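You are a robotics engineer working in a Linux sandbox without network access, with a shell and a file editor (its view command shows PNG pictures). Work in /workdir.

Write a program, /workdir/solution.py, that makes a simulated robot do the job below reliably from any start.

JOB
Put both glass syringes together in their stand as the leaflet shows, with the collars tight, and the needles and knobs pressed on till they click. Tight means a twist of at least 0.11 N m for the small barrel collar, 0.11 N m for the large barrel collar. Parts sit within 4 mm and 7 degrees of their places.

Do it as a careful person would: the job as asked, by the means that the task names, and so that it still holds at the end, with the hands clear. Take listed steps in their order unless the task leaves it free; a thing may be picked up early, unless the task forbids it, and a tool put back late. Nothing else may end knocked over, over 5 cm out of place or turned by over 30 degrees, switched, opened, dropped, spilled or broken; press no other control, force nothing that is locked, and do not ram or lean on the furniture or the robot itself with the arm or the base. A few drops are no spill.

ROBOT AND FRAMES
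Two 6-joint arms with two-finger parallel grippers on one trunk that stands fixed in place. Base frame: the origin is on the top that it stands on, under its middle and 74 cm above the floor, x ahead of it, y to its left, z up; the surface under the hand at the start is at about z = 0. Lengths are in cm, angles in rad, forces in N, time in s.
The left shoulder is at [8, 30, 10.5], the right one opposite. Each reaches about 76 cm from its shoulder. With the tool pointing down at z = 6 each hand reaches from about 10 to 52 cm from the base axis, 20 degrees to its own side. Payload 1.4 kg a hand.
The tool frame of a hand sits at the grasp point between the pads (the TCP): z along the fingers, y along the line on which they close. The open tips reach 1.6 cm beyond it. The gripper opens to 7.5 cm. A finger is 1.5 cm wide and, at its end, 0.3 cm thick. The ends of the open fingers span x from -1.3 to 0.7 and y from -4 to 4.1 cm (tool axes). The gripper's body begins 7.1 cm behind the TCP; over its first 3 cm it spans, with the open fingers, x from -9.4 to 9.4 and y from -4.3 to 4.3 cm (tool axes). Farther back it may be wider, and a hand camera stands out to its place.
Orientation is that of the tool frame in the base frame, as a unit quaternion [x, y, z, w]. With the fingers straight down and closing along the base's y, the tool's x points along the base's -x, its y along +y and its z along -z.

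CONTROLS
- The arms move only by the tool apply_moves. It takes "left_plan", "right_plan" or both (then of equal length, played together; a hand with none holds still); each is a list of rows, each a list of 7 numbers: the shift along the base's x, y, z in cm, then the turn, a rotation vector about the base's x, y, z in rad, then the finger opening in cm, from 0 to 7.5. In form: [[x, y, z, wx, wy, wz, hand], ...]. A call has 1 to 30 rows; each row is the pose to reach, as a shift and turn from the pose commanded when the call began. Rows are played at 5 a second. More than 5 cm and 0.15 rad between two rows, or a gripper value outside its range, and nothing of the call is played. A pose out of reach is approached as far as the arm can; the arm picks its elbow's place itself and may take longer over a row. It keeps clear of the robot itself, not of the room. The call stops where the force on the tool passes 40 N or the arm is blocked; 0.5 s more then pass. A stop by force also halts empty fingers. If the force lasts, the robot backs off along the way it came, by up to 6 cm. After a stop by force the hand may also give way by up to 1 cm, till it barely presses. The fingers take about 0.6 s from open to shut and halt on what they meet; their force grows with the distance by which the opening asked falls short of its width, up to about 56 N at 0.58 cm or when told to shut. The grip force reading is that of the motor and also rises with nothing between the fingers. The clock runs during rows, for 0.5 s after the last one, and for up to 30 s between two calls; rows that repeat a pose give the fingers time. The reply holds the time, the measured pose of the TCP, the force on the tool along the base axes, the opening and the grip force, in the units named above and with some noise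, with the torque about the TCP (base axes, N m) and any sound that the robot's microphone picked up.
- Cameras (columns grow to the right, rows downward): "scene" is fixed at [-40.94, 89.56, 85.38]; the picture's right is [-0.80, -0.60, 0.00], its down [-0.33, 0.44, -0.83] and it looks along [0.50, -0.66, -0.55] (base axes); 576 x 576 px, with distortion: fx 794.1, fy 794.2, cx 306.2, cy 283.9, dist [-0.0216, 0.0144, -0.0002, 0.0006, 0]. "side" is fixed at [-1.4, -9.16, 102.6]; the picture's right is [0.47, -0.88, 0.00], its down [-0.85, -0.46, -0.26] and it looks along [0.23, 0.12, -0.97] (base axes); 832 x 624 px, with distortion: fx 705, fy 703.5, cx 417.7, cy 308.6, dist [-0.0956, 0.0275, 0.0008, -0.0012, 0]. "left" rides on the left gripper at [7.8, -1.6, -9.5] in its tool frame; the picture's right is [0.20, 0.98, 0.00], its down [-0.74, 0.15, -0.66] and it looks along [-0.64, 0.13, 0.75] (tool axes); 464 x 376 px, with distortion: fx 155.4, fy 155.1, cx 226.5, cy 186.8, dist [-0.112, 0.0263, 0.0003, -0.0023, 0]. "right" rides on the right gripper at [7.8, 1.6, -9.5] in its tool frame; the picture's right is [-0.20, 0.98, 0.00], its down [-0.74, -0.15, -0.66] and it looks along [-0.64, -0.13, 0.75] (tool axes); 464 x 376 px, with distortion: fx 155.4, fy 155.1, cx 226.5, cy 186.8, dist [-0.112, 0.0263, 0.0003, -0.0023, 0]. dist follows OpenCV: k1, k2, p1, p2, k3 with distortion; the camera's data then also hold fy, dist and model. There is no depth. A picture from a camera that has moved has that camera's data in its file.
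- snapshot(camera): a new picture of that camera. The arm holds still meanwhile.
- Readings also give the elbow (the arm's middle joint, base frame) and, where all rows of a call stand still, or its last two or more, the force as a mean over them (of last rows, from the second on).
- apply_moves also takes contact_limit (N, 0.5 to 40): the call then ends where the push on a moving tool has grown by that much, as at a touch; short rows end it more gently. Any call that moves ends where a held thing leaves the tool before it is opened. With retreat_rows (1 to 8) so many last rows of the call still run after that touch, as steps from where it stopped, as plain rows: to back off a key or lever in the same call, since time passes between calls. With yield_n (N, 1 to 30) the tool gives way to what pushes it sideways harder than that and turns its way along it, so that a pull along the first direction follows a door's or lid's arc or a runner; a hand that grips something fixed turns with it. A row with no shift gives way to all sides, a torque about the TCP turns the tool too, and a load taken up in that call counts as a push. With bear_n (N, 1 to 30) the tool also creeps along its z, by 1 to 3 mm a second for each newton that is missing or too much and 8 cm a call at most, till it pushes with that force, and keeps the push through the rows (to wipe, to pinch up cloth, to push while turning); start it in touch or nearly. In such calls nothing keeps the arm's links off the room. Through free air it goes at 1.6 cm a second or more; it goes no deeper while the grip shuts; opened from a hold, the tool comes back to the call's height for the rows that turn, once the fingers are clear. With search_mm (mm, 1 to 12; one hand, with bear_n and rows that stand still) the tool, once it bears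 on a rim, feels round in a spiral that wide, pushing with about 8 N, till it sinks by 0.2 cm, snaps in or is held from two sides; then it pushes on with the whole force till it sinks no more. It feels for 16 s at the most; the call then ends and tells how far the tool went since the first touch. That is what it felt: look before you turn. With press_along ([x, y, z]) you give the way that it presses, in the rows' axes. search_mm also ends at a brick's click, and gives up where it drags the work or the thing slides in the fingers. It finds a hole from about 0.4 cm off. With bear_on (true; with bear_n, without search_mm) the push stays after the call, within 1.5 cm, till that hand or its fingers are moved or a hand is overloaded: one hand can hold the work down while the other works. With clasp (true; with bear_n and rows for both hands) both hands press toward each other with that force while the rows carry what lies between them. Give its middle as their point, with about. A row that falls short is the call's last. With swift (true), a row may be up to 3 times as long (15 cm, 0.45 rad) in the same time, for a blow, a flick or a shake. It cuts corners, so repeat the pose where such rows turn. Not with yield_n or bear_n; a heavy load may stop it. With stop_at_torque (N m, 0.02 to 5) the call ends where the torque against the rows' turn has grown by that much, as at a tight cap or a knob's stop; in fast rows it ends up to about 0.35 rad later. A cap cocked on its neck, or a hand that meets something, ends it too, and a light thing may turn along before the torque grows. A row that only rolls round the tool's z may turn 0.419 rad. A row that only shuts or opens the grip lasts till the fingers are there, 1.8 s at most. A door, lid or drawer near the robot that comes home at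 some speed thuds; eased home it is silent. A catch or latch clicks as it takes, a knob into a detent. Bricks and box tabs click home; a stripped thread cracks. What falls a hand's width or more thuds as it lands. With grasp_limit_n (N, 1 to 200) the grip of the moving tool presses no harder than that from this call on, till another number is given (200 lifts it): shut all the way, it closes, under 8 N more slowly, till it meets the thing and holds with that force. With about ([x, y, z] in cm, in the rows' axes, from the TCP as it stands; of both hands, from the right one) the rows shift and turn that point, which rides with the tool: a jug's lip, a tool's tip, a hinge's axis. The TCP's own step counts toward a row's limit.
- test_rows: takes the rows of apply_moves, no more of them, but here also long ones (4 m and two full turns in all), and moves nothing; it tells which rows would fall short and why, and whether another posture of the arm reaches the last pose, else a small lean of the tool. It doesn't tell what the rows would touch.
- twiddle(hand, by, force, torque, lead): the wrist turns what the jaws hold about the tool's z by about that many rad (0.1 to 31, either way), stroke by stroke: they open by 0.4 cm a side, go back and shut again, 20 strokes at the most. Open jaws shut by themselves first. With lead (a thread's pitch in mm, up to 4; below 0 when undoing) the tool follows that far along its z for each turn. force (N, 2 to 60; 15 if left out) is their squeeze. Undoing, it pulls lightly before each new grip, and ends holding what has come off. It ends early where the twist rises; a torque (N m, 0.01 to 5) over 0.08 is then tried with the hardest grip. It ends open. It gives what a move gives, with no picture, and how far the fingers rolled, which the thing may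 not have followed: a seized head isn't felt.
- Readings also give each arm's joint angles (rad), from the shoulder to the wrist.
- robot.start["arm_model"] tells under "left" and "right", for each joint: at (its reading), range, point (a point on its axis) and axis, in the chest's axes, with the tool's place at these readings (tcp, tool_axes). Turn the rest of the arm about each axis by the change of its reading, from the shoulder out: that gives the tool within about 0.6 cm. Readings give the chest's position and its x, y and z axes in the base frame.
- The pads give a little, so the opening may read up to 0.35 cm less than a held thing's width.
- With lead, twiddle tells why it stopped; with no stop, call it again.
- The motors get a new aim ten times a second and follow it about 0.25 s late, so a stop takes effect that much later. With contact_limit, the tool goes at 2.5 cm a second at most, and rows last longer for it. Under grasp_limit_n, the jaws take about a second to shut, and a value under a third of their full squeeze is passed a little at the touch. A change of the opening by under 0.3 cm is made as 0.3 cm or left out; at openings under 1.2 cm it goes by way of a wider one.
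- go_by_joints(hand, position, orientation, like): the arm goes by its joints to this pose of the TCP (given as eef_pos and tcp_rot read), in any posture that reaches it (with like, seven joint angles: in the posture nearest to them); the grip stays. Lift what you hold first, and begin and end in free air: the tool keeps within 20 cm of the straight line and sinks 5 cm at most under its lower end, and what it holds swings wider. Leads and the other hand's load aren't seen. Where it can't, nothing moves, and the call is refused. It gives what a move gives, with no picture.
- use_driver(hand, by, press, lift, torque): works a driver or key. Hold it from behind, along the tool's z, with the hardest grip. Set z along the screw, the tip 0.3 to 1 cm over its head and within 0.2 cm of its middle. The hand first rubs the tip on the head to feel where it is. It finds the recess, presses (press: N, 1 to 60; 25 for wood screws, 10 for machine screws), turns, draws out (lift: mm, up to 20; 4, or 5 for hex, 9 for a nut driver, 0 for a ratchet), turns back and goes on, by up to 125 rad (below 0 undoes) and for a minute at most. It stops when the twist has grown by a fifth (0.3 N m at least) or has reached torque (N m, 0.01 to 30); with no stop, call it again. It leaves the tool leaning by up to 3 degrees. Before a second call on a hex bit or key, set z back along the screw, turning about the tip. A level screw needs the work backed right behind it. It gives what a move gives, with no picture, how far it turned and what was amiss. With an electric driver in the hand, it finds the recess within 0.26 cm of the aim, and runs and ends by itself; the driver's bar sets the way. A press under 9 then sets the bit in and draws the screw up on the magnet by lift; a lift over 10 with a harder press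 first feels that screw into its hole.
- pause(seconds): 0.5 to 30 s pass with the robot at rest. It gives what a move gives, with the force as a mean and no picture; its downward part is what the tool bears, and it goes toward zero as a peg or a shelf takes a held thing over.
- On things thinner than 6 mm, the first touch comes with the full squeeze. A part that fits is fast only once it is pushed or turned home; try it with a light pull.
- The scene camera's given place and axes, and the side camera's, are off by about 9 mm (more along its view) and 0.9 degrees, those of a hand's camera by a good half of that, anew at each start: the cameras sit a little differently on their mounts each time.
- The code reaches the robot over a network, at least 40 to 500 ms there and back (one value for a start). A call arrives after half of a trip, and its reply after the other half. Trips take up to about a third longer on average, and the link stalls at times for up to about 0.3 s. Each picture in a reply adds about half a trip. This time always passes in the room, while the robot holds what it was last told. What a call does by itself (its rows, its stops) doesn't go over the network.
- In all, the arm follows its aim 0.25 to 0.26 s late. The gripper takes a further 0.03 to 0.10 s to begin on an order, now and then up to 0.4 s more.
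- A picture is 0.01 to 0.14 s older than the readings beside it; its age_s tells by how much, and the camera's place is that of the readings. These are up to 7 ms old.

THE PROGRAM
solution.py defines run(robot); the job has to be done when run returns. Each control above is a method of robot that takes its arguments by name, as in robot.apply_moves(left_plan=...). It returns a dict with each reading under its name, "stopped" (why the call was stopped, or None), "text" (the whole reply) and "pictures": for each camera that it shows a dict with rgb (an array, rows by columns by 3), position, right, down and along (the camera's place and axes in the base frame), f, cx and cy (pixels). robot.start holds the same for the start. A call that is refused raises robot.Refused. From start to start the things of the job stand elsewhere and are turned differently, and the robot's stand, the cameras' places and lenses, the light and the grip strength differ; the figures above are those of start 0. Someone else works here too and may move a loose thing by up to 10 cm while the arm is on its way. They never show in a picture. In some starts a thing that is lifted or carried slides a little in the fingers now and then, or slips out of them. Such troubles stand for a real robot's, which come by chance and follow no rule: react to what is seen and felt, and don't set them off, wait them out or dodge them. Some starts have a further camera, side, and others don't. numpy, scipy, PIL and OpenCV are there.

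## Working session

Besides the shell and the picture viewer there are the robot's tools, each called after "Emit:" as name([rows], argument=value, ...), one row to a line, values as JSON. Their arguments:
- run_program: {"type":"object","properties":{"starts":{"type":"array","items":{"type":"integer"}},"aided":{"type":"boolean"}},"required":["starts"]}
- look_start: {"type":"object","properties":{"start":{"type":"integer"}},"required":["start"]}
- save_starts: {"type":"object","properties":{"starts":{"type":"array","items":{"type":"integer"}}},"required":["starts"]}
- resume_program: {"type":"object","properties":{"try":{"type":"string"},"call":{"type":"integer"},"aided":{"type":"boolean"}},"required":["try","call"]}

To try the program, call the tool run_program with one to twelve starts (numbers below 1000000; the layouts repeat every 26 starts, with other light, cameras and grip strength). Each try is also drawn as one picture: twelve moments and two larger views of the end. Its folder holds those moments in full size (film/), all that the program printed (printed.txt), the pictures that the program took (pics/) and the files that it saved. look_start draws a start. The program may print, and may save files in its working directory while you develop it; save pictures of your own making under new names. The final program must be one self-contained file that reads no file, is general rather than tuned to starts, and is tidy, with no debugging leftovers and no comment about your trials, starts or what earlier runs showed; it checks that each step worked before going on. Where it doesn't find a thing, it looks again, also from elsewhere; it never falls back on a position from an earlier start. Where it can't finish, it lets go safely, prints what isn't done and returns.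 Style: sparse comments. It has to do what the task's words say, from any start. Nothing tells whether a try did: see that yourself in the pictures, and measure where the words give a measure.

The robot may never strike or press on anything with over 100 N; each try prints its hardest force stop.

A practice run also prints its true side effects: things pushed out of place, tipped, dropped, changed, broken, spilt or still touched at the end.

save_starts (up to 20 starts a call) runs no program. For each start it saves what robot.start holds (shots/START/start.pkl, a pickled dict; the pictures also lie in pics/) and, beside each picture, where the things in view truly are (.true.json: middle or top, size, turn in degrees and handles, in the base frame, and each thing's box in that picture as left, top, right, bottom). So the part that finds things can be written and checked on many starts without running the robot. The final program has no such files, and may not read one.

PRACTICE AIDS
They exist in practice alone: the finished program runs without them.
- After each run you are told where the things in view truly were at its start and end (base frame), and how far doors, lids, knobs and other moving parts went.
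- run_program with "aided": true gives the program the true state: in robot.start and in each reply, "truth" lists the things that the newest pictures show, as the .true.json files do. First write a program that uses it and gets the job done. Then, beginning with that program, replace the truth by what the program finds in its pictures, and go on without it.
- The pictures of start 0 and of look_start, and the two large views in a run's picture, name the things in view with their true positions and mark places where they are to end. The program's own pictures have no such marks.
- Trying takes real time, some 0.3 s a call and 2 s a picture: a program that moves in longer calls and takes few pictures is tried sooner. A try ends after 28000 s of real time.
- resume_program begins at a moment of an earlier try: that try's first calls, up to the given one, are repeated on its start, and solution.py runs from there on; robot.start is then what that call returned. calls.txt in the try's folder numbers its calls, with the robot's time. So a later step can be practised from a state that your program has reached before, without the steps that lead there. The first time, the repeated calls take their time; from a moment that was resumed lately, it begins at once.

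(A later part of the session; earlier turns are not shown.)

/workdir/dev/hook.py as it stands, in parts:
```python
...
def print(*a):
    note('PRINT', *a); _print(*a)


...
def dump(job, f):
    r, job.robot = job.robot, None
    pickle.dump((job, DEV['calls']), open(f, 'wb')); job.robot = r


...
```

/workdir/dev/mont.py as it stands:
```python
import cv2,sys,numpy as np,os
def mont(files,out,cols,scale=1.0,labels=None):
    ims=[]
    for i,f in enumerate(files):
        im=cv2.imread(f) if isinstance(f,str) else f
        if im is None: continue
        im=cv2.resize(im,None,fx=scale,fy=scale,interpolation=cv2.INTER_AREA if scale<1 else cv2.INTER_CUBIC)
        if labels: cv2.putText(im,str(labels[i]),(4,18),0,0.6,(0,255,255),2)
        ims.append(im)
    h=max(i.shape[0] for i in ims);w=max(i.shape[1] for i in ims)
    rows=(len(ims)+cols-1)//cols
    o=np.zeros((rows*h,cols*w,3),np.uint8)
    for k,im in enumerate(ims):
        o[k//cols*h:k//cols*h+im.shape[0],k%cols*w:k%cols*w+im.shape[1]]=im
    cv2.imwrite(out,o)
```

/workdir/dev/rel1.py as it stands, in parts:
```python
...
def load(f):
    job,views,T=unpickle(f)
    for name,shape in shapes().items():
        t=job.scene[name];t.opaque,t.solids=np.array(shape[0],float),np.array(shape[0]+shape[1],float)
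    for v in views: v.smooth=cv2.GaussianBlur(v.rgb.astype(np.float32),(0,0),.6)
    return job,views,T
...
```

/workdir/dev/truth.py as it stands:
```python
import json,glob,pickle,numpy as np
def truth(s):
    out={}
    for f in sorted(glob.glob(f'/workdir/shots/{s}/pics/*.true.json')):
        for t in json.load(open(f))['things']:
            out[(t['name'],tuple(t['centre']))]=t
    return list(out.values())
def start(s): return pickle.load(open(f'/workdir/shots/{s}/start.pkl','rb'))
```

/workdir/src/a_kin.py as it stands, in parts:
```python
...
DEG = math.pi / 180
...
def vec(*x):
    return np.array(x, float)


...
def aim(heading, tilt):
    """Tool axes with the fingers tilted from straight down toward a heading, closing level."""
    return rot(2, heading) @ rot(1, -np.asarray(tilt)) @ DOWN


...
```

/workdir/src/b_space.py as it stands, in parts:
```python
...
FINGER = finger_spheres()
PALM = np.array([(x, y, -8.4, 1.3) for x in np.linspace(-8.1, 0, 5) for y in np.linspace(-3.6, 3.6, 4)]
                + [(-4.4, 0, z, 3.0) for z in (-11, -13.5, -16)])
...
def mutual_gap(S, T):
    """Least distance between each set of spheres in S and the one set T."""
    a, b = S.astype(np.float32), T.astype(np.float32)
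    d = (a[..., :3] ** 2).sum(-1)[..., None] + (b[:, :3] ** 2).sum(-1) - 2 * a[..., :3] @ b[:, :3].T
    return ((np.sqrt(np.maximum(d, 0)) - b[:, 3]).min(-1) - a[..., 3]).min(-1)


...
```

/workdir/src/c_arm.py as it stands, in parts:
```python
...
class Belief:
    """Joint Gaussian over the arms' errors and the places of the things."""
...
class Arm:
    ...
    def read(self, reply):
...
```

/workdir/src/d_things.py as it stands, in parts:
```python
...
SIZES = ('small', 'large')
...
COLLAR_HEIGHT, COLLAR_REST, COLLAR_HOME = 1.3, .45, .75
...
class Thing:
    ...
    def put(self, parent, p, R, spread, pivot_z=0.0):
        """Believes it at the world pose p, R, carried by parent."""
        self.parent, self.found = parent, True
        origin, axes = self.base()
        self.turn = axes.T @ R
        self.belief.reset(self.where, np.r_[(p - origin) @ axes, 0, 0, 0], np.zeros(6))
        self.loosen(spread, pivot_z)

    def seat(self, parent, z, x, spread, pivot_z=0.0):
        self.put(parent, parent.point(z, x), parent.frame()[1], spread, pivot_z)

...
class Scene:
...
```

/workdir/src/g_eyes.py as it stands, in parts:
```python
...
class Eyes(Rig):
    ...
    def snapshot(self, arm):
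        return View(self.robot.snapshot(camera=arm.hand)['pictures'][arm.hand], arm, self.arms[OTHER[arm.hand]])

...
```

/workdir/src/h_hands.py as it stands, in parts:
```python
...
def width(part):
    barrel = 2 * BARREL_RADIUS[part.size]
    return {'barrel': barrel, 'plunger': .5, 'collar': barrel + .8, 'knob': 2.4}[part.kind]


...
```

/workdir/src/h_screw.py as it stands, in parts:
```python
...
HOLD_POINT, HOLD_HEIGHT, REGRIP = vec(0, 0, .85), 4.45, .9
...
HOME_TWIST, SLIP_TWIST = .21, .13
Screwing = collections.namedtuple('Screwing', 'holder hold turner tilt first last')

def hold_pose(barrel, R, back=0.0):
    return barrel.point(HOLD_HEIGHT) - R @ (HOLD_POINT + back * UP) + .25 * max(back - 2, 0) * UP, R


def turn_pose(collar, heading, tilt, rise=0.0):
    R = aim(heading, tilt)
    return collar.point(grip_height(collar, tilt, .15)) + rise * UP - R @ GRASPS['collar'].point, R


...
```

```bash
cd /workdir; sed -n 206,230p runs/031_start92/log.txt | cut -c1-220; echo; sed -n 198,213p runs/031_start77/log.txt | cut -c1-220; echo; sed -n 208,260p runs/031_start89/log.txt | grep -v width | cut -c1-220; cat dev/base.py | head -40; cat dev/lib.py
```

```text
[514 677s] plan screwing right 10.65 92.00 75.00 [ 35. 360. 285.]
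[517 682s]    see right ssta 0.77/385 [-0.4 0.2 0. ] | sbar 0.79/52 [-0.3 0.1 0. ] | splu 0.73/23 [-0.3 0.1 -0. ] | snee 0.60/56 [-0.3 0.1 0. ] | scol 0.82/28 [-0.3 0.1 -0.1] | lbar 0.75/60 [-0.4 0.2 0.1] | lplu 0.75/27 
[519 684s]    see right ssta 0.73/470 [-0.4 0.2 0. ] | sbar 0.72/55 [-0.3 0.2 0. ] | splu 0.78/23 [-0.3 0.2 -0. ] | snee 0.63/65 [-0.4 0.2 0. ] | scol 0.78/41 [-0.3 0.2 -0.1] | lbar 0.70/64 [-0.4 0.2 0.1] | lplu 0.73/27 
[526 691s]    glide miss [-0.05 -0.02 -0.06] [-0.12  0.34 -0.11] lag -0.08
[528 694s]    width 1.90
[531 698s]    see left ssta 0.70/95 [-0.4 0.2 0. ] | sbar 0.77/20 [-0.3 0.2 0. ] | splu 0.70/21 [-0.3 0.2 -0. ] | scol 0.66/59 [-0.3 0.2 -0.1] | lplu 0.64/25 [-0.4 0.2 0. ] | lcol 0.76/61 [-0.4 0.2 -0. ]
[533 700s]    see left ssta 0.72/191 [-0.4 0.2 0. ] | sbar 0.75/21 [-0.3 0.1 0. ] | splu 0.73/22 [-0.3 0.1 -0. ] | scol 0.62/65 [-0.3 0.2 -0. ] | lbar 0.74/42 [-0.4 0.2 0.1] | lplu 0.63/65 [-0.4 0.2 0. ] | lcol 0.62/137 
[537 704s]    glide miss [ 0.03 -0.05 -0.05] [-0.04  0.02  0.03] lag -0.02
[539 706s]    glide miss [ 0.04 -0.05  0.03] [ 0.02  0.03 -0.12] lag 0.00
[541 710s]    width 2.66
[542 717s]    stroke 74.75 0.07 0.03 [-0.8  0.9  0.6] [ 0.4  0.  -0.3] [-130.00 -179.00 16.10]
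[548 725s]    glide miss [ 0.   -0.03  0.09] [-0.03 -0.32  0.02] lag -0.50
[550 728s]    width 2.69
[551 736s]    stroke 149.25 0.03 -0.02 [-1.1  0.3  0. ] [-0.8 -0.8  0.9] [-131.00 106.00 16.10]
[559 747s]    glide miss [-0.15 -0.02 -0.  ] [ 0.01  0.22 -0.24] lag -0.22
[561 750s]    width 2.66
[562 757s]    stroke 224.04 0.03 -0.04 [-1.3  0.1  0.3] [ 0.2 -0.8 -0.4] [-131.00 31.00 16.10]
[570 767s]    glide miss [ 0.09 -0.07 -0.11] [0.02 0.11 0.08] lag -0.22
[572 770s]    width 2.66
[573 777s]    stroke 298.15 0.07 -0.01 [-4.4  2.8  0.4] [-1.  -1.   0.8] [-131.00 -43.00 16.00]
[581 790s]    glide miss [ 1.17 -0.68  0.25] [-2.4  -2.36  1.06] lag -1.65
[582 791s] PRINT tighten collar (small): the left hand does not get to its place
[586 798s] plan screwing left 10.40 92.00 -67.50 [43.  82.5  7.5]
[590 808s]    see left ssta 0.70/453 [-0.4 0.1 0. ] | sbar 0.68/52 [-0.2 0.1 0. ] | splu 0.75/23 [-0.2 0.1 -0. ] | snee 0.50/56 [-0.2 0.1 0. ] | scol 0.76/30 [-0.3 0.2 0.1] | lbar 0.70/82 [-0.4 0.1 0.1] | lplu 0.75/28 [-
[592 810s]    see left ssta 0.72/581 [-0.3 0.2 0. ] | sbar 0.68/54 [-0.2 0.2 0. ] | splu 0.75/19 [-0.2 0.2 -0. ] | snee 0.51/68 [-0.2 0.2 0. ] | scol 0.78/42 [-0.3 0.2 0.1] | lbar 0.68/68 [-0.3 0.2 0.1] | lplu 0.64/16 [-

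[514 555s] plan screwing right 10.87 92.00 75.00 [ 35.  352.5 277.5]
[517 560s]    see right ssta 0.72/425 [0.2 0.1 0. ] | sbar 0.73/54 [0.2 0.1 0. ] | splu 0.75/25 [0.2 0.1 -0.1] | snee 0.67/57 [0.1 0.1 -0. ] | scol 0.82/31 [0.2 0.1 -0. ] | lbar 0.65/74 [0.1 0.2 0. ] | lplu 0.66/29 [0.1 
[519 561s]    see right ssta 0.69/487 [0.2 0.1 0. ] | sbar 0.69/60 [0.2 0.1 0. ] | splu 0.77/23 [0.2 0.1 -0.1] | snee 0.67/68 [0.1 0.1 -0. ] | scol 0.82/36 [0.2 0.1 -0. ] | lbar 0.59/78 [0.1 0.2 0. ] | lplu 0.69/27 [0.1 
[528 568s]    glide miss [ 0.09 -0.1  -0.19] [-0.48  0.21 -0.11] lag -0.15
[530 571s]    width 1.89
[533 575s]    see left ssta 0.65/102 [0.2 0.2 0. ] | sbar 0.79/11 [0.1 0.1 0. ] | splu 0.67/18 [0.1 0.1 -0.1] | scol 0.68/58 [0.1 0.1 -0. ] | lplu 0.64/15 [0.1 0.2 -0. ] | lcol 0.83/23 [0.1 0.2 -0. ]
[535 576s]    see left ssta 0.71/84 [0.2 0.1 0. ] | sbar 0.61/14 [0.1 0.1 0. ] | splu 0.65/21 [0.1 0.1 -0.1] | scol 0.61/65 [0.1 0.1 -0. ] | lplu 0.46/39 [0.2 0.2 -0. ] | lcol 0.73/65 [0.2 0.1 -0.1]
[544 584s]    glide miss [-0.06  0.07 -0.08] [ 0.08  0.09 -0.02] lag 0.19
[547 586s]    glide miss [-0.04  0.03 -0.02] [ 0.08  0.07 -0.06] lag 0.02
[549 589s]    width 2.69
[550 595s]    stroke 74.43 0.04 -0.04 [-1.1  0.5 -0.7] [-1.1  0.4 -0.4] [-130.00 -160.00 16.10]
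[558 605s]    glide miss [ 0.88 -0.41  0.01] [-0.51 -1.55  0.84] lag 0.32
[559 606s] PRINT tighten collar (small): the left hand does not get to its place
[561 608s] PRINT tighten collar (small): the left hand fell short
[563 611s] plan screwing right 10.67 92.00 60.00 [ 51.  337.5 262.5]
[567 618s]    see right ssta 0.67/466 [0.2 0.1 0. ] | sbar 0.73/56 [0.2 0.1 0. ] | splu 0.77/25 [0.2 0.1 -0.1] | snee 0.67/58 [0.1 0.1 -0. ] | scol 0.75/31 [0.2 0.1 0.1] | lbar 0.68/83 [0.1 0.2 0. ] | lplu 0.68/29 [0.1 0

[529 662s] plan screwing right 11.49 92.00 82.50 [ 35. 360. 285.]
[532 666s]    see right ssta 0.69/381 [-0.2 -0.4 0. ] | nblo 0.79/22 [-0.1 -0.3 0. ] | sbar 0.56/59 [-0.2 -0.4 0. ] | splu 0.45/25 [-0.2 -0.4 -0.1] | snee 0.48/56 [-0.4 -0.6 -0.2] | scol 0.71/44 [-0.1 -0.3 -0.1] | lbar 0
[534 668s]    see right ssta 0.67/433 [-0.2 -0.3 0. ] | nblo 0.72/27 [-0.1 -0.3 0. ] | sbar 0.59/65 [-0.2 -0.4 0. ] | splu 0.57/24 [-0.2 -0.3 -0.1] | snee 0.50/68 [-0.4 -0.6 -0.1] | scol 0.67/48 [-0.1 -0.3 -0. ] | lbar 0
[538 671s]    glide miss [-0.02  0.01  0.03] [-0.03 -0.16 -0.1 ] lag -0.06
[543 678s]    see left ssta 0.67/93 [-0.2 -0.4 0. ] | sbar 0.69/20 [-0.3 -0.4 0. ]t179 | splu 0.66/23 [-0.3 -0.4 -0.1]t1 | scol 0.66/59 [-0.2 -0.3 -0.1]t179 | lcol 0.80/14 [-0.2 -0.3 -0. ]
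[545 679s]    see left ssta 0.67/101 [-0.2 -0.4 0. ] | sbar 0.76/27 [-0.3 -0.5 0. ]t179 | splu 0.68/25 [-0.3 -0.4 -0. ]t1 | scol 0.71/70 [-0.2 -0.4 -0.1]t179 | lplu 0.54/30 [-0.1 -0.3 -0. ] | lcol 0.76/36 [-0.2 -0.3 -0. 
[549 683s]    glide miss [-0.02 -0.03  0.04] [-0.08  0.15  0.12] lag -0.04
[551 685s]    glide miss [-0.01 -0.02  0.03] [-0.08  0.06  0.04] lag 0.00
[554 696s]    stroke 74.42 0.04 -0.05 [-0.5 -0.3  0.1] [-0.8 -2.5  0.2] [-128.00 -89.00 16.10]
[559 702s]    glide miss [ 0.03 -0.07 -0.03] [-0.19  0.   -0.04] lag 0.20
[562 714s]    stroke 148.38 0.05 -0.11 [-0.7 -0.2  0.7] [-0.8 -3.1  0.4] [-128.00 -162.00 16.10]
[565 719s]    glide miss [-0.05 -0.02  0.09] [-0.08 -0.17  0.17] lag -0.09
[568 728s]    stroke 223.43 0.02 -0.03 [-0.9 -0.4 -0.5] [-0.7 -2.3  0.4] [-128.00 123.00 16.10]
[571 733s]    glide miss [ 0.01  0.03 -0.03] [-0.1  -0.   -0.16] lag 0.03
[574 743s]    stroke 298.24 0.01 -0.05 [-1.4  0.5  0.9] [-1.  -2.1  0.2] [-128.00 48.00 16.00]
[578 749s]    glide miss [-0.07 -0.01 -0.05] [-0.27 -0.06 -0.18] lag 0.07
[581 759s]    stroke 373.19 0.03 -0.06 [-1.1 -0.5  0.5] [-0.6 -2.5  1. ] [-128.00 -26.00 16.00]
[584 764s]    glide miss [-0.05 -0.03  0.03] [ 0.39 -0.14 -0.1 ] lag -0.04
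[587 774s]    stroke 447.51 0.01 -0.02 [-1.1 -1.3 -0.4] [ 0.  -2.4 -0.1] [-128.00 -100.00 16.00]
[591 780s]    glide miss [-0.01 -0.   -0.06] [ 0.01  0.21 -0.07] lag 0.07
[594 792s]    stroke 522.27 0.04 -0.01 [-1.6  0.   0.2] [ 0.2 -1.8  0.5] [-128.00 -175.00 15.90]
[597 796s]    glide miss [0.01 0.01 0.02] [-0.08 -0.02 -0.04] lag -0.02
[600 808s]    stroke 597.32 -0.02 0.02 [ 0.4 -0.1  1.4] [-0.1 -1.5  0.9] [-128.00 111.00 15.90]
[608 818s]    glide miss [-0.38  0.22 -0.01] [ 0.73  0.51 -0.36] lag 0.03
[609 818s] PRINT tighten collar (small): the left hand does not get to its place
[611 822s] PRINT tighten collar (small): the left hand fell short
[613 824s] plan screwing right 10.45 92.00 67.50 [ 35.  337.5 277.5]
[617 830s]    see right ssta 0.67/398 [-0.1 -0.4 0. ] | nblo 0.80/21 [-0.2 -0.2 0. ] | sbar 0.66/56 [-0.2 -0.4 0. ] | splu 0.70/27 [-0.1 -0.4 -0. ] | snee 0.53/60 [-0.4 -0.7 -0.1] | scol 0.71/44 [-0.1 -0.3 0.1] | lbar 0.
[619 832s]    see right ssta 0.66/425 [-0.2 -0.4 0. ] | nblo 0.81/20 [-0.2 -0.3 0. ] | sbar 0.68/65 [-0.2 -0.4 0. ] | splu 0.77/26 [-0.1 -0.4 -0. ] | snee 0.63/66 [-0.4 -0.7 -0.1] | scol 0.72/50 [-0.1 -0.3 0.1] | lbar 0.
[623 836s]    glide miss [ 0.01 -0.06 -0.02] [ 0.07  0.17 -0.22] lag 0.08
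[628 842s]    see left ssta 0.71/126 [-0.2 -0.4 0. ] | sbar 0.51/14 [-0.2 -0.5 0. ] | splu 0.66/23 [-0.1 -0.4 -0. ] | scol 0.58/59 [-0.2 -0.4 0.1]
[630 844s]    see left ssta 0.65/154 [-0.2 -0.4 0. ] | nblo 0.58/13 [-0.1 -0.2 0. ] | sbar 0.71/24 [-0.2 -0.5 0. ] | splu 0.71/25 [-0.1 -0.4 -0. ] | scol 0.65/68 [-0.2 -0.4 0.1] | lplu 0.52/25 [-0.1 -0.3 -0. ] | lcol 0.7
[634 848s]    glide miss [ 0.05 -0.03 -0.01] [-0.15 -0.19  0.1 ] lag 0.03
[636 849s]    glide miss [ 0.03  0.01 -0.02] [-0.17 -0.05  0.06] lag 0.00
[639 859s]    stroke 657.17 0.05 -0.02 [-0.7  0.7 -0.2] [-0.3 -0.8  0.6] [-129.00 60.00 15.90]
[642 864s]    glide miss [0.04 0.   0.01] [0.04 0.1  0.13] lag -0.01
[645 875s]    stroke 717.06 0.10 -0.02 [-1.5 -0.9  0.2] [-0.4  0.   0.8] [-129.00 0.00 15.90]
[653 884s]    glide miss [-0.78  0.64 -0.29] [ 1.23  1.57 -0.12] lag 0.50
[654 885s] PRINT tighten collar (small): the left hand does not get to its place
[658 891s] plan screwing right 10.11 92.00 112.50 [ 35.  315.  277.5]
[662 899s]    see right ssta 0.67/325 [-0.2 -0.3 0. ] | sbar 0.56/57 [-0.3 -0.3 0. ] | splu 0.71/27 [-0.2 -0.3 -0.1] | snee 0.42/50 [-0.5 -0.5 -0.1] | scol 0.75/44 [-0.2 -0.2 0. ] | lbar 0.70/56 [-0.2 -0.2 0. ] | lplu 0.
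import numpy as np, math, pickle, time, cv2
from scipy.spatial.transform import Rotation as Rot
np.set_printoptions(precision=3,suppress=True,linewidth=200)
Z=np.array([0,0,1.0]); D=math.pi/180
def rv(v): return cv2.Rodrigues(np.asarray(v,float))[0]
def logR(R): return Rot.from_matrix(R).as_rotvec()
def unit(v): return np.asarray(v,float)/np.linalg.norm(v)
def Rx(a): c,s=math.cos(a),math.sin(a); return np.array([[1,0,0],[0,c,-s],[0,s,c]])
def Ry(a): c,s=math.cos(a),math.sin(a); return np.array([[c,0,s],[0,1,0],[-s,0,c]])
def Rz(a): c,s=math.cos(a),math.sin(a); return np.array([[c,-s,0],[s,c,0],[0,0,1]])
R0=np.diag([-1.,1,-1])
def ori(phi,th): return Rz(phi)@Ry(-th)@R0
L1,L2,L3,OFF=26.403,25.224,7.398,0.2402
TOOL=np.array([4.4,0,16.631])
SG={'left':1,'right':-1}
LO={'left':np.array([-3.019,-1.536,.035,-1.536,-1.536,-2.059]),'right':np.array([-2.583,-1.536,.035,-1.536,-1.536,-2.059])}
HI={'left':np.array([2.583,2.059,3.054,1.536,1.536,2.059]),'right':np.array([3.019,2.059,3.054,1.536,1.536,2.059])}
def canon(h,j):
    s=SG[h]; return np.array([-s*j[0],j[1],j[3],j[4],s*(j[5]-math.pi/2),s*j[6]])
def chain(h,q):
    A=Rz(q[0]);b=np.array([6,30*SG[h],10.5])
    p2=b+A@[2,0,0]
    p3=p2+A@Ry(q[1])@[0,0,L1]
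    p4=p3+A@Ry(q[1]+q[2]-OFF)@[0,0,L2]
    B=A@Ry(q[1]+q[2]+q[3]-math.pi)
    w=p4+B@[0,0,-L3]
    R=B@Rx(q[4])@Rz(q[5])@R0
    return p2,p3,p4,w,w+R@TOOL,R,B
def fk(h,q):
    c=chain(h,q);return c[4],c[5]
def ik(h,p,R):
    w=p-R@TOOL-np.array([6,30*SG[h],10.5])
    psi=math.atan2(w[1],w[0]);M=Rz(-psi)@R@R0
    b=math.asin(max(-1,min(1,-M[1,2])));a=math.atan2(M[0,2],M[2,2]);c=math.atan2(M[1,0],M[1,1])
    r=math.hypot(w[0],w[1])-2+L3*math.sin(a);z=w[2]+L3*math.cos(a)
    k=(r*r+z*z-L1*L1-L2*L2)/(2*L1*L2)
    if abs(k)>1: return None
    e=math.acos(k);q2=math.atan2(r,z)-math.atan2(L2*math.sin(e),L1+L2*k);q3=e+OFF
    return np.array([psi,q2,q3,a+math.pi-q2-q3,b,c])
def margin(h,q):
import sys,pickle,time,glob,os;sys.path.insert(0,'/workdir/dev')
for f in sorted(glob.glob('/workdir/src/*.py')): exec(compile(open(f).read(),f,'exec'))
from mont import mont
from truth import truth
np.set_printoptions(precision=2,suppress=True,linewidth=200)
def remake(arms,v):
    a,o=arms[v['hand']],arms[OTHER[v['hand']]];a.motors,a.play,a.width=v['motors'],v['play'],v['width'];o.motors,o.play,o.width=v['other']
    return View(v['picture'],a,o)
def load_survey(run):
    start,V=pickle.load(open('/workdir/runs/%s/survey.pkl'%run,'rb'));b=Belief();arms={h:Arm(h,b,start) for h in SIDE}
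    return b,arms,[remake(arms,v) for v in V],start
def show(v,P=(),sc=2,gam=.8,col=(0,0,255),im=None):
    if im is None: im=cv2.resize((255*(v.rgb[...,::-1]/255.)**gam).astype(np.uint8),None,fx=sc,fy=sc,interpolation=cv2.INTER_CUBIC)
    if len(P):
      for u in v.project(np.array(P)):
        if abs(u).max()<2000: cv2.circle(im,tuple(np.round(((u+.5)*sc-.5)*8).astype(int).tolist()),6,col,-1,cv2.LINE_AA,3)
    return im
```

```bash
cd /workdir; cp solution.py dev/solution_031.py; cat > solution.py <<'E'
import pickle
def run(robot):
    out={'start':dict(robot.start)}
    for c in ('scene','side','left','right'):
        try: out[c]=robot.snapshot(camera=c)
        except Exception as e: print(c,e)
    pickle.dump(out,open('state.pkl','wb'))
    print({k:v for k,v in robot.start.items() if k not in('pictures','truth','arm_model','text')})
    raise SystemExit
E
sed -n '548,562p' runs/031_start77/calls.txt
```

```text
548 587.8 s apply_moves
549 588.6 s apply_moves
550 594.9 s apply_moves
551 595.9 s apply_moves
552 599.0 s apply_moves
553 600.0 s apply_moves
554 601.0 s apply_moves
555 601.9 s apply_moves
556 602.9 s apply_moves
557 603.8 s apply_moves
558 604.8 s apply_moves
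559 605.5 s apply_moves
560 606.3 s apply_moves
561 608.2 s apply_moves
562 609.2 s apply_moves
```

Emit:
resume_program(try="031_start77", call=558, aided=true)

```text
start 77: the program ran to its end; ended at 605 s after 4 calls; force stops 0; side effects: sy barrel small is still touched; sy collar small is still touched; picture: runs/032_start77/film.png
truly, at the start (base frame, cm): syringe stand middle [33.3, 4.8, 5.9], turned -176.0 degrees; small syringe barrel middle [44.8, 35.5, 4.1], turned -84.0 degrees; small syringe plunger middle [34.6, -17.3, 5.2], turned -95.0 degrees; large syringe barrel middle [45.7, 25.5, 4.7], turned -84.0 degrees; large syringe plunger middle [33.7, -27.2, 5.8], turned -95.0 degrees; capped syringe needle middle [25.1, 26.7, 3.8], turned -94.0 degrees; small barrel collar middle [16.9, -0.5, 0.7], turned -123.0 degrees; thumb knob middle [38.6, -6.9, 0.8], turned 135.0 degrees; capped syringe needle middle [24.7, 20.7, 3.8], turned -94.0 degrees; large barrel collar middle [15.7, -10.7, 0.7], turned -66.0 degrees; thumb knob middle [44.4, -9.0, 0.8], turned -22.0 degrees; barrel block middle [45.3, 30.5, 1.7], turned -84.0 degrees; plunger block middle [34.1, -22.2, 0.8], turned -95.0 degrees; needle block middle [24.9, 23.7, 2.2], turned -94.0 degrees; leaflet middle [60.8, 4.5, 13.3], turned -89.0 degrees
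truly, at the end (base frame, cm): syringe stand middle [33.3, 4.8, 5.9], turned -176.0 degrees; small syringe barrel middle [38.4, 5.2, 12.3], turned -131.0 degrees; small syringe plunger middle [38.5, 5.2, 14.5], turned -74.0 degrees; large syringe barrel middle [28.4, 4.4, 12.9], turned -122.0 degrees; large syringe plunger middle [28.4, 4.4, 15.1], turned -43.0 degrees; capped syringe needle middle [28.4, 4.4, 6.1], turned -140.0 degrees; small barrel collar middle [38.5, 5.2, 16.1], turned -162.0 degrees; thumb knob middle [38.6, -6.9, 0.8], turned 135.0 degrees; capped syringe needle middle [38.2, 5.1, 6.2], turned -125.0 degrees; large barrel collar middle [28.4, 4.4, 17.4], turned -36.0 degrees; leaflet middle [60.8, 4.5, 13.3], turned -89.0 degrees; needle block middle [24.9, 23.7, 2.2], turned -94.0 degrees; barrel block middle [45.2, 30.5, 1.7], turned -84.0 degrees; plunger block middle [34.1, -22.2, 0.8], turned -95.0 degrees
{'stopped': None, 't': 604.8, 'left_eef_pos': [37.25, 6.46, 17.01], 'left_tcp_rot': [0.059, 0.964, -0.026, 0.258], 'left_ft_force': [-17.7, 9.9, 15.8], 'left_wrist_torque': [-0.08, 0.22, -0.41], 'left_opening': 3.6, 'left_grasp_force': 0.0, 'left_joint angles': [0.702, 0.187, 0.0, 1.475, 1.021, 1.831, 0.52], 'left_elbow': [11.3, 25.6, 36.39], 'right_eef_pos': [38.5, 4.64, 13.49], 'right_tcp_rot': [-0.421, 0.544, 0.436, 0.581], 'right_ft_force': [2.8, 1.2, -0.2], 'right_wrist_torque': [0.59, 0.21, 0.53], 'right_opening': 1.89, 'right_grasp_force': 51.1, 'right_joint angles': [0.581, 0.302, 0.0, 2.379, -1.182, 0.85, 0.033], 'right_elbow': [14.21, -24.59, 35.71], "left joints allow a turn about the tool's z of": [2.618, -1.396], 'chest position': [-0.01, -0.0, 10.5], 'chest axes': [[1.0, 0.0, 0.0002], [0.0, 1.0, 0.0], [-0.0002, 0.0, 1.0]]}
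```

```bash
cd /workdir; ls runs/032_start77 runs/032_start77/pics; cat > dev/t9.py <<'E'
from lib import *
import sys
d=sys.argv[1]
S=pickle.load(open('/workdir/runs/%s/state.pkl'%d,'rb'))
ims=[]
for c in ('scene','side','left','right'):
    if c in S:
        p=S[c]['pictures'][c]; im=p['rgb'][...,::-1]
        if c in('scene','side'):
            q=np.array(S['start']['right_eef_pos'])-p['position']; u=np.array([q@p['right'],q@p['down']])/(q@p['along'])*p['f']+[p['cx'],p['cy']]
            u=u.astype(int); im=np.pad(im,((150,150),(150,150),(0,0)))[u[1]+150-100:u[1]+150+100,u[0]+150-120:u[0]+150+120]
            im=cv2.resize(im,None,fx=4,fy=4,interpolation=cv2.INTER_CUBIC)
        else: im=cv2.resize(im[::-1,::-1],(960,800),interpolation=cv2.INTER_CUBIC)
        ims.append(np.ascontiguousarray(im))
mont(ims,'/workdir/v/a.png',2)
E
cd dev; python3 t9.py 032_start77
```

```text
runs/032_start77:
calls.txt
film
film.png
pics
printed.txt
solution.py
state.pkl

runs/032_start77/pics:
607_scene.json
607_scene.png
608_side.json
608_side.png
609_left.json
609_left.png
610_right.json
610_right.png
```

View /workdir/v/a.png

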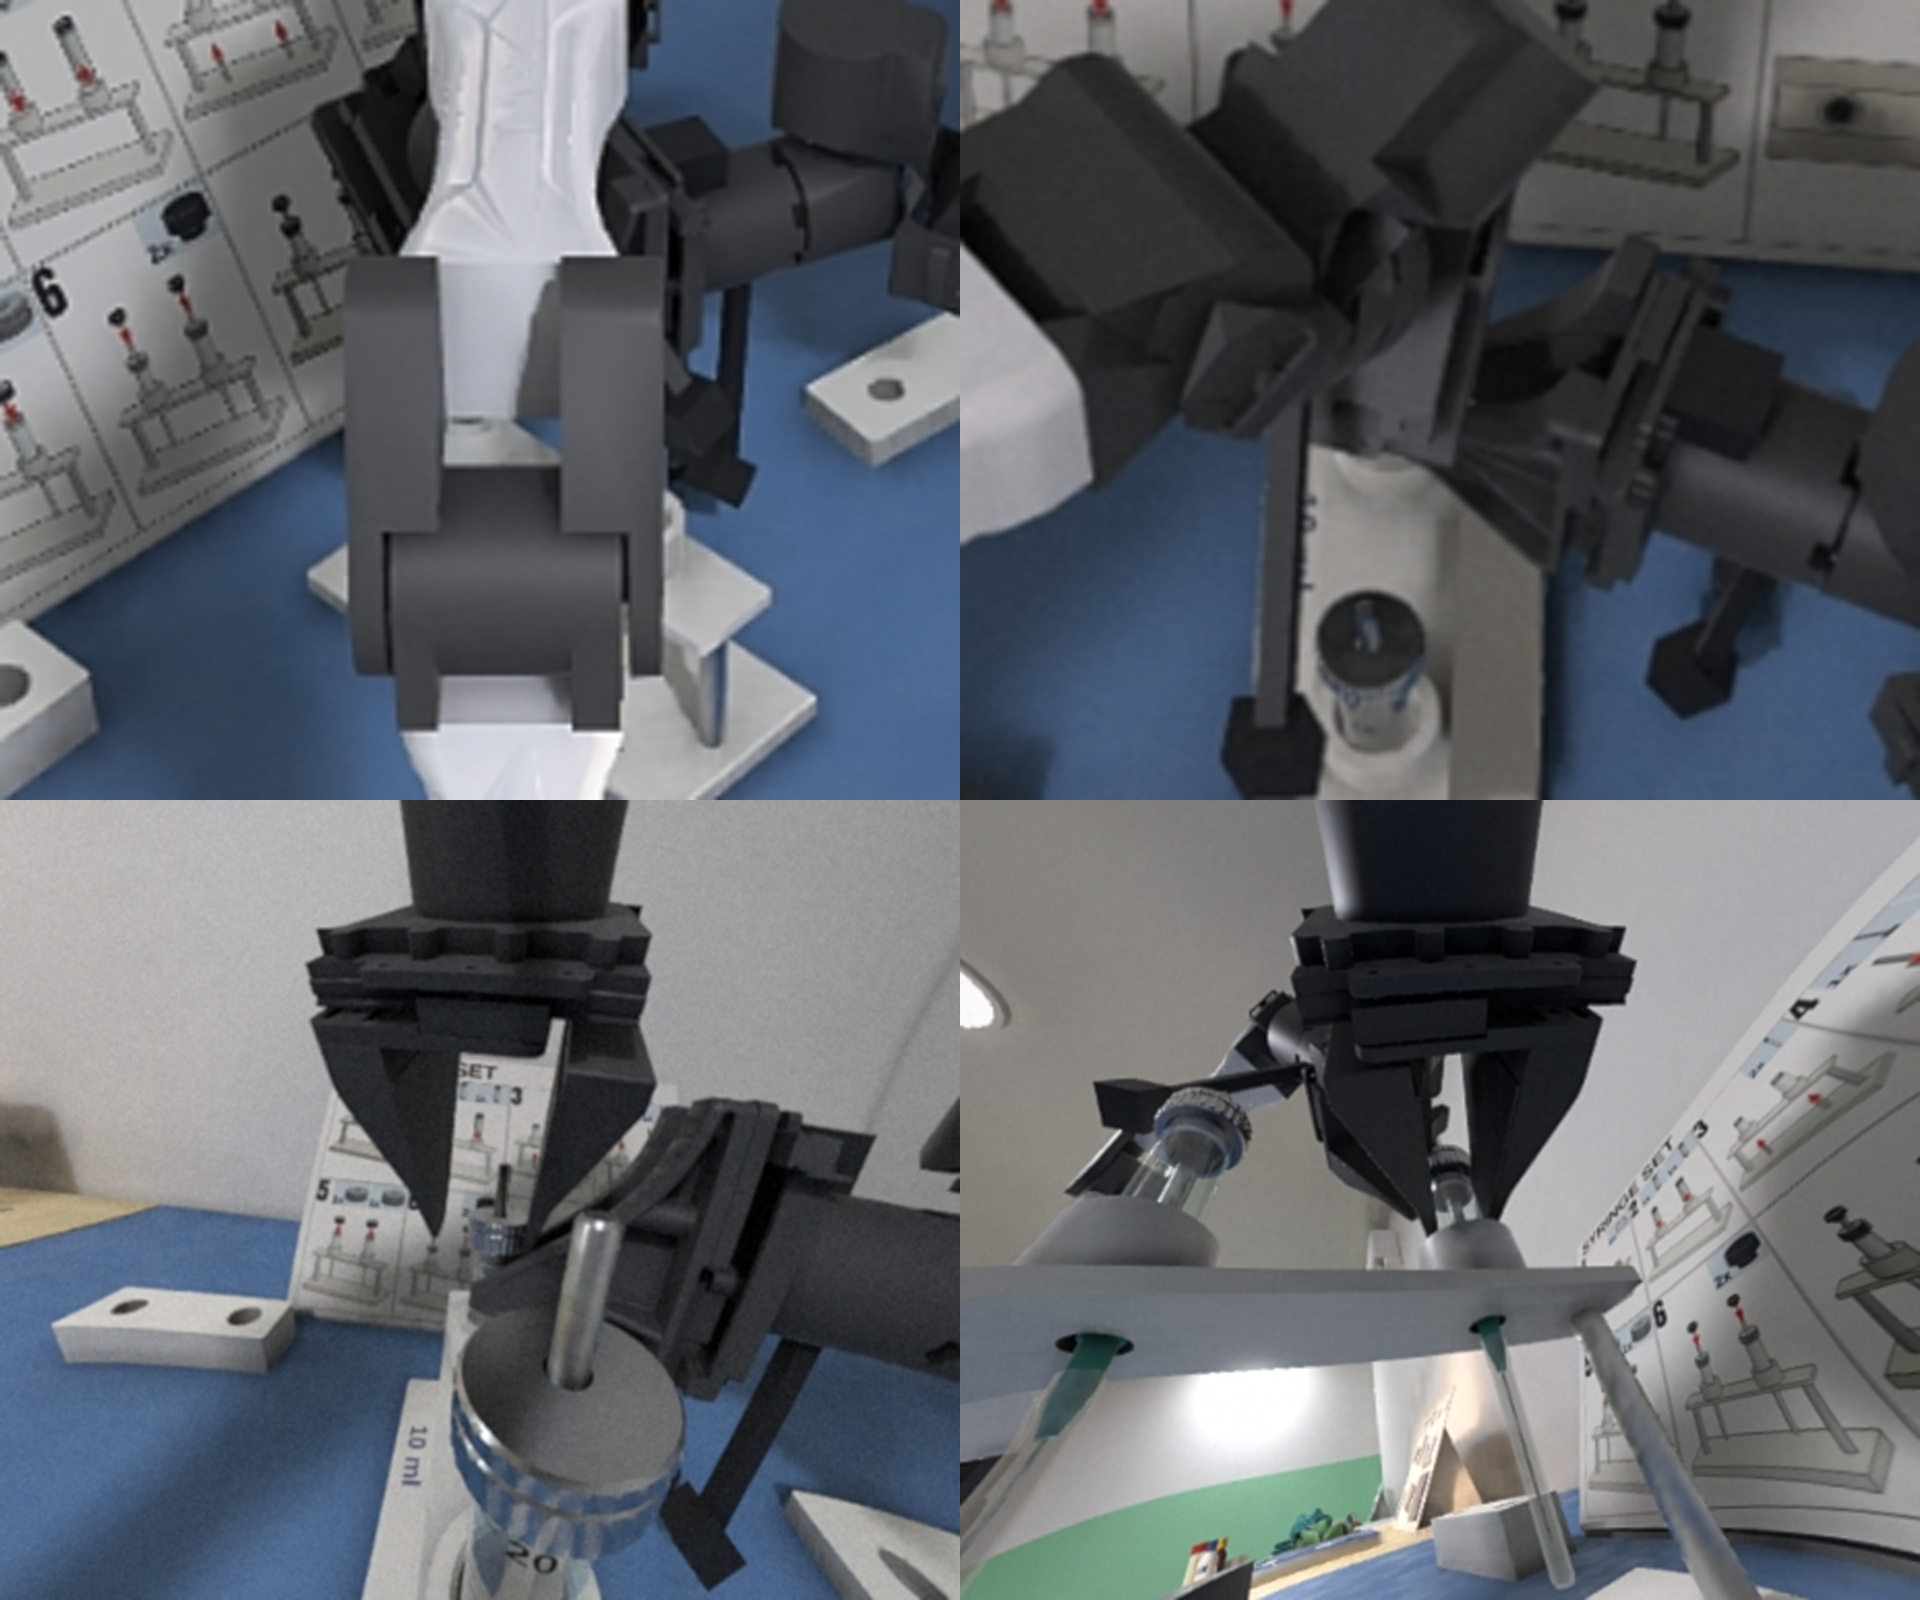

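```bash
cd /workdir/dev; cat > t10.py <<'E'
from lib import *
def hand(p,R,opening):
    f=FINGER+[0,opening/2,0,0]; L=np.vstack([f,f*[1,-1,1,1],PALM])
    return np.c_[L[:,:3]@R.T+p,L[:,3]]
b=Belief(); sc=Scene(b,-42)
for size in SIZES:
    barrel,collar=sc[size+' barrel'],sc[size+' collar']
    barrel.put(None,vec(0,0,8.6),np.eye(3),np.zeros(6)); collar.seat(barrel,barrel.height-COLLAR_HOME,0,np.zeros(6))
    for ht in (92,84,98):
        H=hand(*hold_pose(barrel,aim(0,ht*DEG)),width(barrel))
        print(size,'holder tilt',ht,' rel:',*['%5d'%r for r in range(45,190,15)])
        for tilt in (20,27,35,43,51):
            print('   turner tilt',tilt,'     ',*['%5.2f'%mutual_gap(hand(*turn_pose(collar,r*DEG,tilt*DEG),width(collar)+REGRIP),H) for r in range(45,190,15)])
E
OMP_NUM_THREADS=1 python3 t10.py
```

```text
small holder tilt 92  rel:    45    60    75    90   105   120   135   150   165   180
   turner tilt 20        0.41  0.34  0.43  0.59  0.47  0.32  0.42  0.52  0.88  1.25
   turner tilt 27        0.45  0.22  0.45  0.62  0.50  0.32  0.43  0.57  0.91  1.30
   turner tilt 35       -0.59 -0.47  0.27  0.67  0.46  0.33  0.44  0.62  0.94  1.34
   turner tilt 43       -1.65 -0.77  0.37  0.69  0.42  0.33  0.39  0.66  0.97  1.33
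   turner tilt 51       -1.86 -0.56  0.22  0.61  0.43  0.37  0.38  0.68  0.96  1.30
small holder tilt 84  rel:    45    60    75    90   105   120   135   150   165   180
   turner tilt 20       -0.13 -0.33 -0.48 -0.14 -0.31 -0.30 -0.01 -0.30 -0.31  0.38
   turner tilt 27       -0.47 -1.14 -0.80  0.00  0.13 -0.05  0.00  0.11  0.46  0.96
   turner tilt 35       -1.26 -1.73 -0.72 -0.06  0.11 -0.02  0.01  0.17  0.49  0.97
   turner tilt 43       -1.42 -1.21 -0.71 -0.06  0.09 -0.01 -0.04  0.20  0.53  1.00
   turner tilt 51       -1.40 -1.59 -0.87  0.01  0.11 -0.03 -0.05  0.22  0.61  1.03
small holder tilt 98  rel:    45    60    75    90   105   120   135   150   165   180
   turner tilt 20        0.74  0.64  0.75  0.85  0.72  0.64  0.76  0.87  1.19  1.44
   turner tilt 27        0.77  0.63  0.76  0.90  0.75  0.63  0.76  0.91  1.23  1.50
   turner tilt 35        0.36  0.58  0.75  0.95  0.77  0.63  0.77  0.94  1.23  1.54
   turner tilt 43       -0.67  0.08  0.70  0.94  0.72  0.62  0.72  0.90  1.17  1.52
   turner tilt 51       -1.55 -0.08  0.69  0.90  0.72  0.66  0.71  0.91  1.16  1.51
large holder tilt 92  rel:    45    60    75    90   105   120   135   150   165   180
   turner tilt 20        1.26  1.19  1.24  1.35  1.25  1.20  1.26  1.42  1.68  2.08
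   turner tilt 27        1.16  0.80  0.79  1.29  1.28  1.19  1.29  1.45  1.78  2.13
   turner tilt 35        0.45  0.03  0.38  1.27  1.27  1.18  1.26  1.49  1.83  2.18
   turner tilt 43       -0.54 -0.68  0.17  1.33  1.23  1.18  1.23  1.45  1.81  2.22
   turner tilt 51       -1.42 -1.13  0.21  1.18  1.23  1.20  1.26  1.44  1.79  2.22
large holder tilt 84  rel:    45    60    75    90   105   120   135   150   165   180
   turner tilt 20        0.20  0.39 -0.09  0.06  0.21  0.38  0.56  0.28  0.27  0.86
   turner tilt 27        0.22 -0.35 -0.62 -0.02  0.54  0.64  0.71  0.74  1.01  1.64
   turner tilt 35       -0.27 -1.21 -1.01  0.11  0.56  0.64  0.71  0.86  1.23  1.73
   turner tilt 43       -1.25 -1.98 -0.94  0.06  0.69  0.64  0.71  0.89  1.25  1.77
   turner tilt 51       -1.98 -1.59 -0.76  0.09  0.68  0.67  0.69  0.96  1.32  1.78
large holder tilt 98  rel:    45    60    75    90   105   120   135   150   165   180
   turner tilt 20        1.59  1.56  1.69  1.77  1.65  1.55  1.65  1.82  2.06  2.42
   turner tilt 27        1.61  1.55  1.70  1.81  1.67  1.55  1.63  1.86  2.11  2.46
   turner tilt 35        1.33  1.06  1.44  1.85  1.69  1.54  1.60  1.84  2.17  2.49
   turner tilt 43        0.31  0.37  1.13  1.83  1.67  1.54  1.57  1.79  2.15  2.44
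   turner tilt 51       -0.69 -0.16  0.99  1.77  1.66  1.59  1.59  1.78  2.13  2.44
```

```bash
cd /workdir; cat > dev/scr.py <<'E'
import re,sys,glob
for d in sorted(sum([glob.glob('/workdir/runs/%s*'%a) for a in sys.argv[1:]],[])):
    try: L=open(d+'/log.txt').read().split('\n')
    except: continue
    cur=None
    for l in L:
        m=re.match(r'\[(\d+) \d+s\] plan screwing (\w+) (\S+) (\S+) (\S+) \[(.*?)\]',l)
        if m:
            t,f,la=map(float,m[6].split()[:3]); hh=float(m[5]); rel=lambda a:abs((a-hh+180)%360-180)
            cur=dict(s='%s %s hold %s/%4.0f tilt %2.0f rel %3.0f..%3.0f'%(d[-11:],m[2][0],m[4][:2],hh,t,rel(f),rel(la)),n=[],last=None,w=0,F=0); continue
        if not cur: continue
        m=re.match(r'\[(\d+) ',l)
        if not m: continue
        c=int(m[1])
        if 'stroke' in l:
            cur['last']=c; cur['deg']=float(l.split('stroke')[1].split()[0])
        if 'creep' in l: cur['deg']=float(l.split('creep')[1].split()[0]); cur['last']=c
        if 'glide miss' in l and cur['last']: cur['n'].append(c-cur['last']-2)
        if 'width' in l: cur['w']=float(l.split()[-1])
        if 'PRINT' in l or 'DONE' in l:
            print(cur['s'],'w%.1f'%cur['w'],'nudges',cur['n'],cur.get('deg'),'OK' if 'DONE' in l else l.split(':')[-1]); cur=None
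E
python3 dev/scr.py 029 030 031 | sort -k9,9 -s | awk '{print}' | cut -c1-170 | grep -E "w2\.[5-8]"
```

```text
029_start58 r hold 92/  45 tilt 43 rel  75..105 w2.7 nudges [6, 0, 1, 1, 0, 2, 1, 1, 1, 1, 2, 1, 1, 1, 3, 3, 1, 1, 1, 2, 1, 2, 2, 1] 726.55 OK
029_start61 r hold 92/  60 tilt 35 rel  75..112 w2.7 nudges [3, 1, 1, 1, 3, 3, 1, 1, 6, 1, 1, 3, 2, 0, 1, 1, 4, 5, 2] 732.28 OK
029_start62 r hold 92/  45 tilt 43 rel  75..112 w2.7 nudges [2, 0, 3, 2, 1, 1, 2, 1, 1, 1, 1, 2, 2, 1, 2, 1, 0, 1, 1] 723.54 OK
031_start44 r hold 92/  30 tilt 43 rel  75..120 w2.7 nudges [1, 0, 2, 1, 1, 2, 0, 1, 2, 3, 2, 1, 2, 1, 6, 4] 724.96 OK
029_start76 r hold 92/  60 tilt 43 rel  75..142 w2.7 nudges [1, 3, 1, 5, 1, 5, 1, 1, 1, 1] 721.64 OK
029_start73 r hold 92/  68 tilt 35 rel  75..150 w2.7 nudges [1, 0, 1, 0, 1, 0, 3, 1, 3] 722.37 OK
031_start92 r hold 92/  75 tilt 35 rel  75..150 w2.7 nudges [4, 6, 6, 6] 298.15  the left hand does not get to its place
031_start77 r hold 92/  75 tilt 35 rel  82..158 w2.7 nudges [6] 74.43  the left hand does not get to its place
031_start77 r hold 92/  60 tilt 51 rel  82..158 w2.7 nudges [1, 2, 1, 1, 2, 1, 2, 1] 720.52 OK
031_start89 r hold 92/  82 tilt 35 rel  82..158 w2.7 nudges [3, 1, 1, 2, 1, 2, 1, 6] 597.32  the left hand does not get to its place
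031_start90 r hold 92/  60 tilt 51 rel  82..158 w2.7 nudges [2, 1, 1, 1, 5, 3, 6] 547.11 OK
031_start89 r hold 92/  68 tilt 35 rel  90..150 w2.7 nudges [1, 6] 717.06  the left hand does not get to its place
029_start52 r hold 92/ 105 tilt 35 rel 128..158 w2.7 nudges [2, 2] 693.25 OK
029_start53 l hold 92/ -82 tilt 35 rel 150.. 75 w2.7 nudges [1, 2, 1, 2, 1, 5, 1, 1, 3] 722.53 OK
029_start54 l hold 92/ -52 tilt 35 rel 150.. 75 w2.7 nudges [1, 1, 6, 0, 1, 1, 4, 1, 3] 726.27 OK
031_start30 l hold 92/ -68 tilt 35 rel 150.. 75 w2.7 nudges [5, 2, 1, 2, 2, 1, 3, 1, 3] 731.73 OK
031_start92 l hold 92/ -68 tilt 43 rel 150.. 75 w2.7 nudges [1, 2, 2, 2, 1] 719.31 OK
031_start52 r hold 92/ 120 tilt 43 rel 150..150 w2.7 nudges [1, 1, 1, 1, 2, 1, 2, 0, 0, 2, 3, 3] 728.82 OK
031_start91 r hold 92/  98 tilt 43 rel 150..150 w2.7 nudges [5, 2, 1, 1, 2, 1, 1, 1, 3, 2, 2, 2] 723.69 OK
029_start69 l hold 92/ -75 tilt 35 rel 158.. 82 w2.7 nudges [1, 1, 5, 1, 3, 1, 1, 1, 1] 723.31 OK
031_start81 l hold 92/ -98 tilt 35 rel 158.. 82 w2.7 nudges [1, 1, 6, 2, 2, 2, 0, 1, 2] 724.25 OK
031_start86 l hold 92/ -60 tilt 43 rel 158.. 82 w2.7 nudges [1, 1, 1, 2, 1, 1, 3, 1, 1] 722.73 OK
031_start89 r hold 92/ 112 tilt 35 rel 158..165 w2.7 nudges [] 734.66 OK
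029_start57 l hold 92/ -75 tilt 43 rel 165.. 90 w2.7 nudges [1, 4, 4, 1, 2, 1, 4, 1, 5] 695.53 OK
029_start72 l hold 92/-112 tilt 35 rel 172.. 98 w2.7 nudges [1, 1, 1, 1, 2, 1, 0, 4, 2] 722.18 OK
031_start85 l hold 92/-105 tilt 35 rel 142..142 w2.7 nudges [2, 2, 2, 1, 5, 1, 1, 2, 0] 724.32 OK
```

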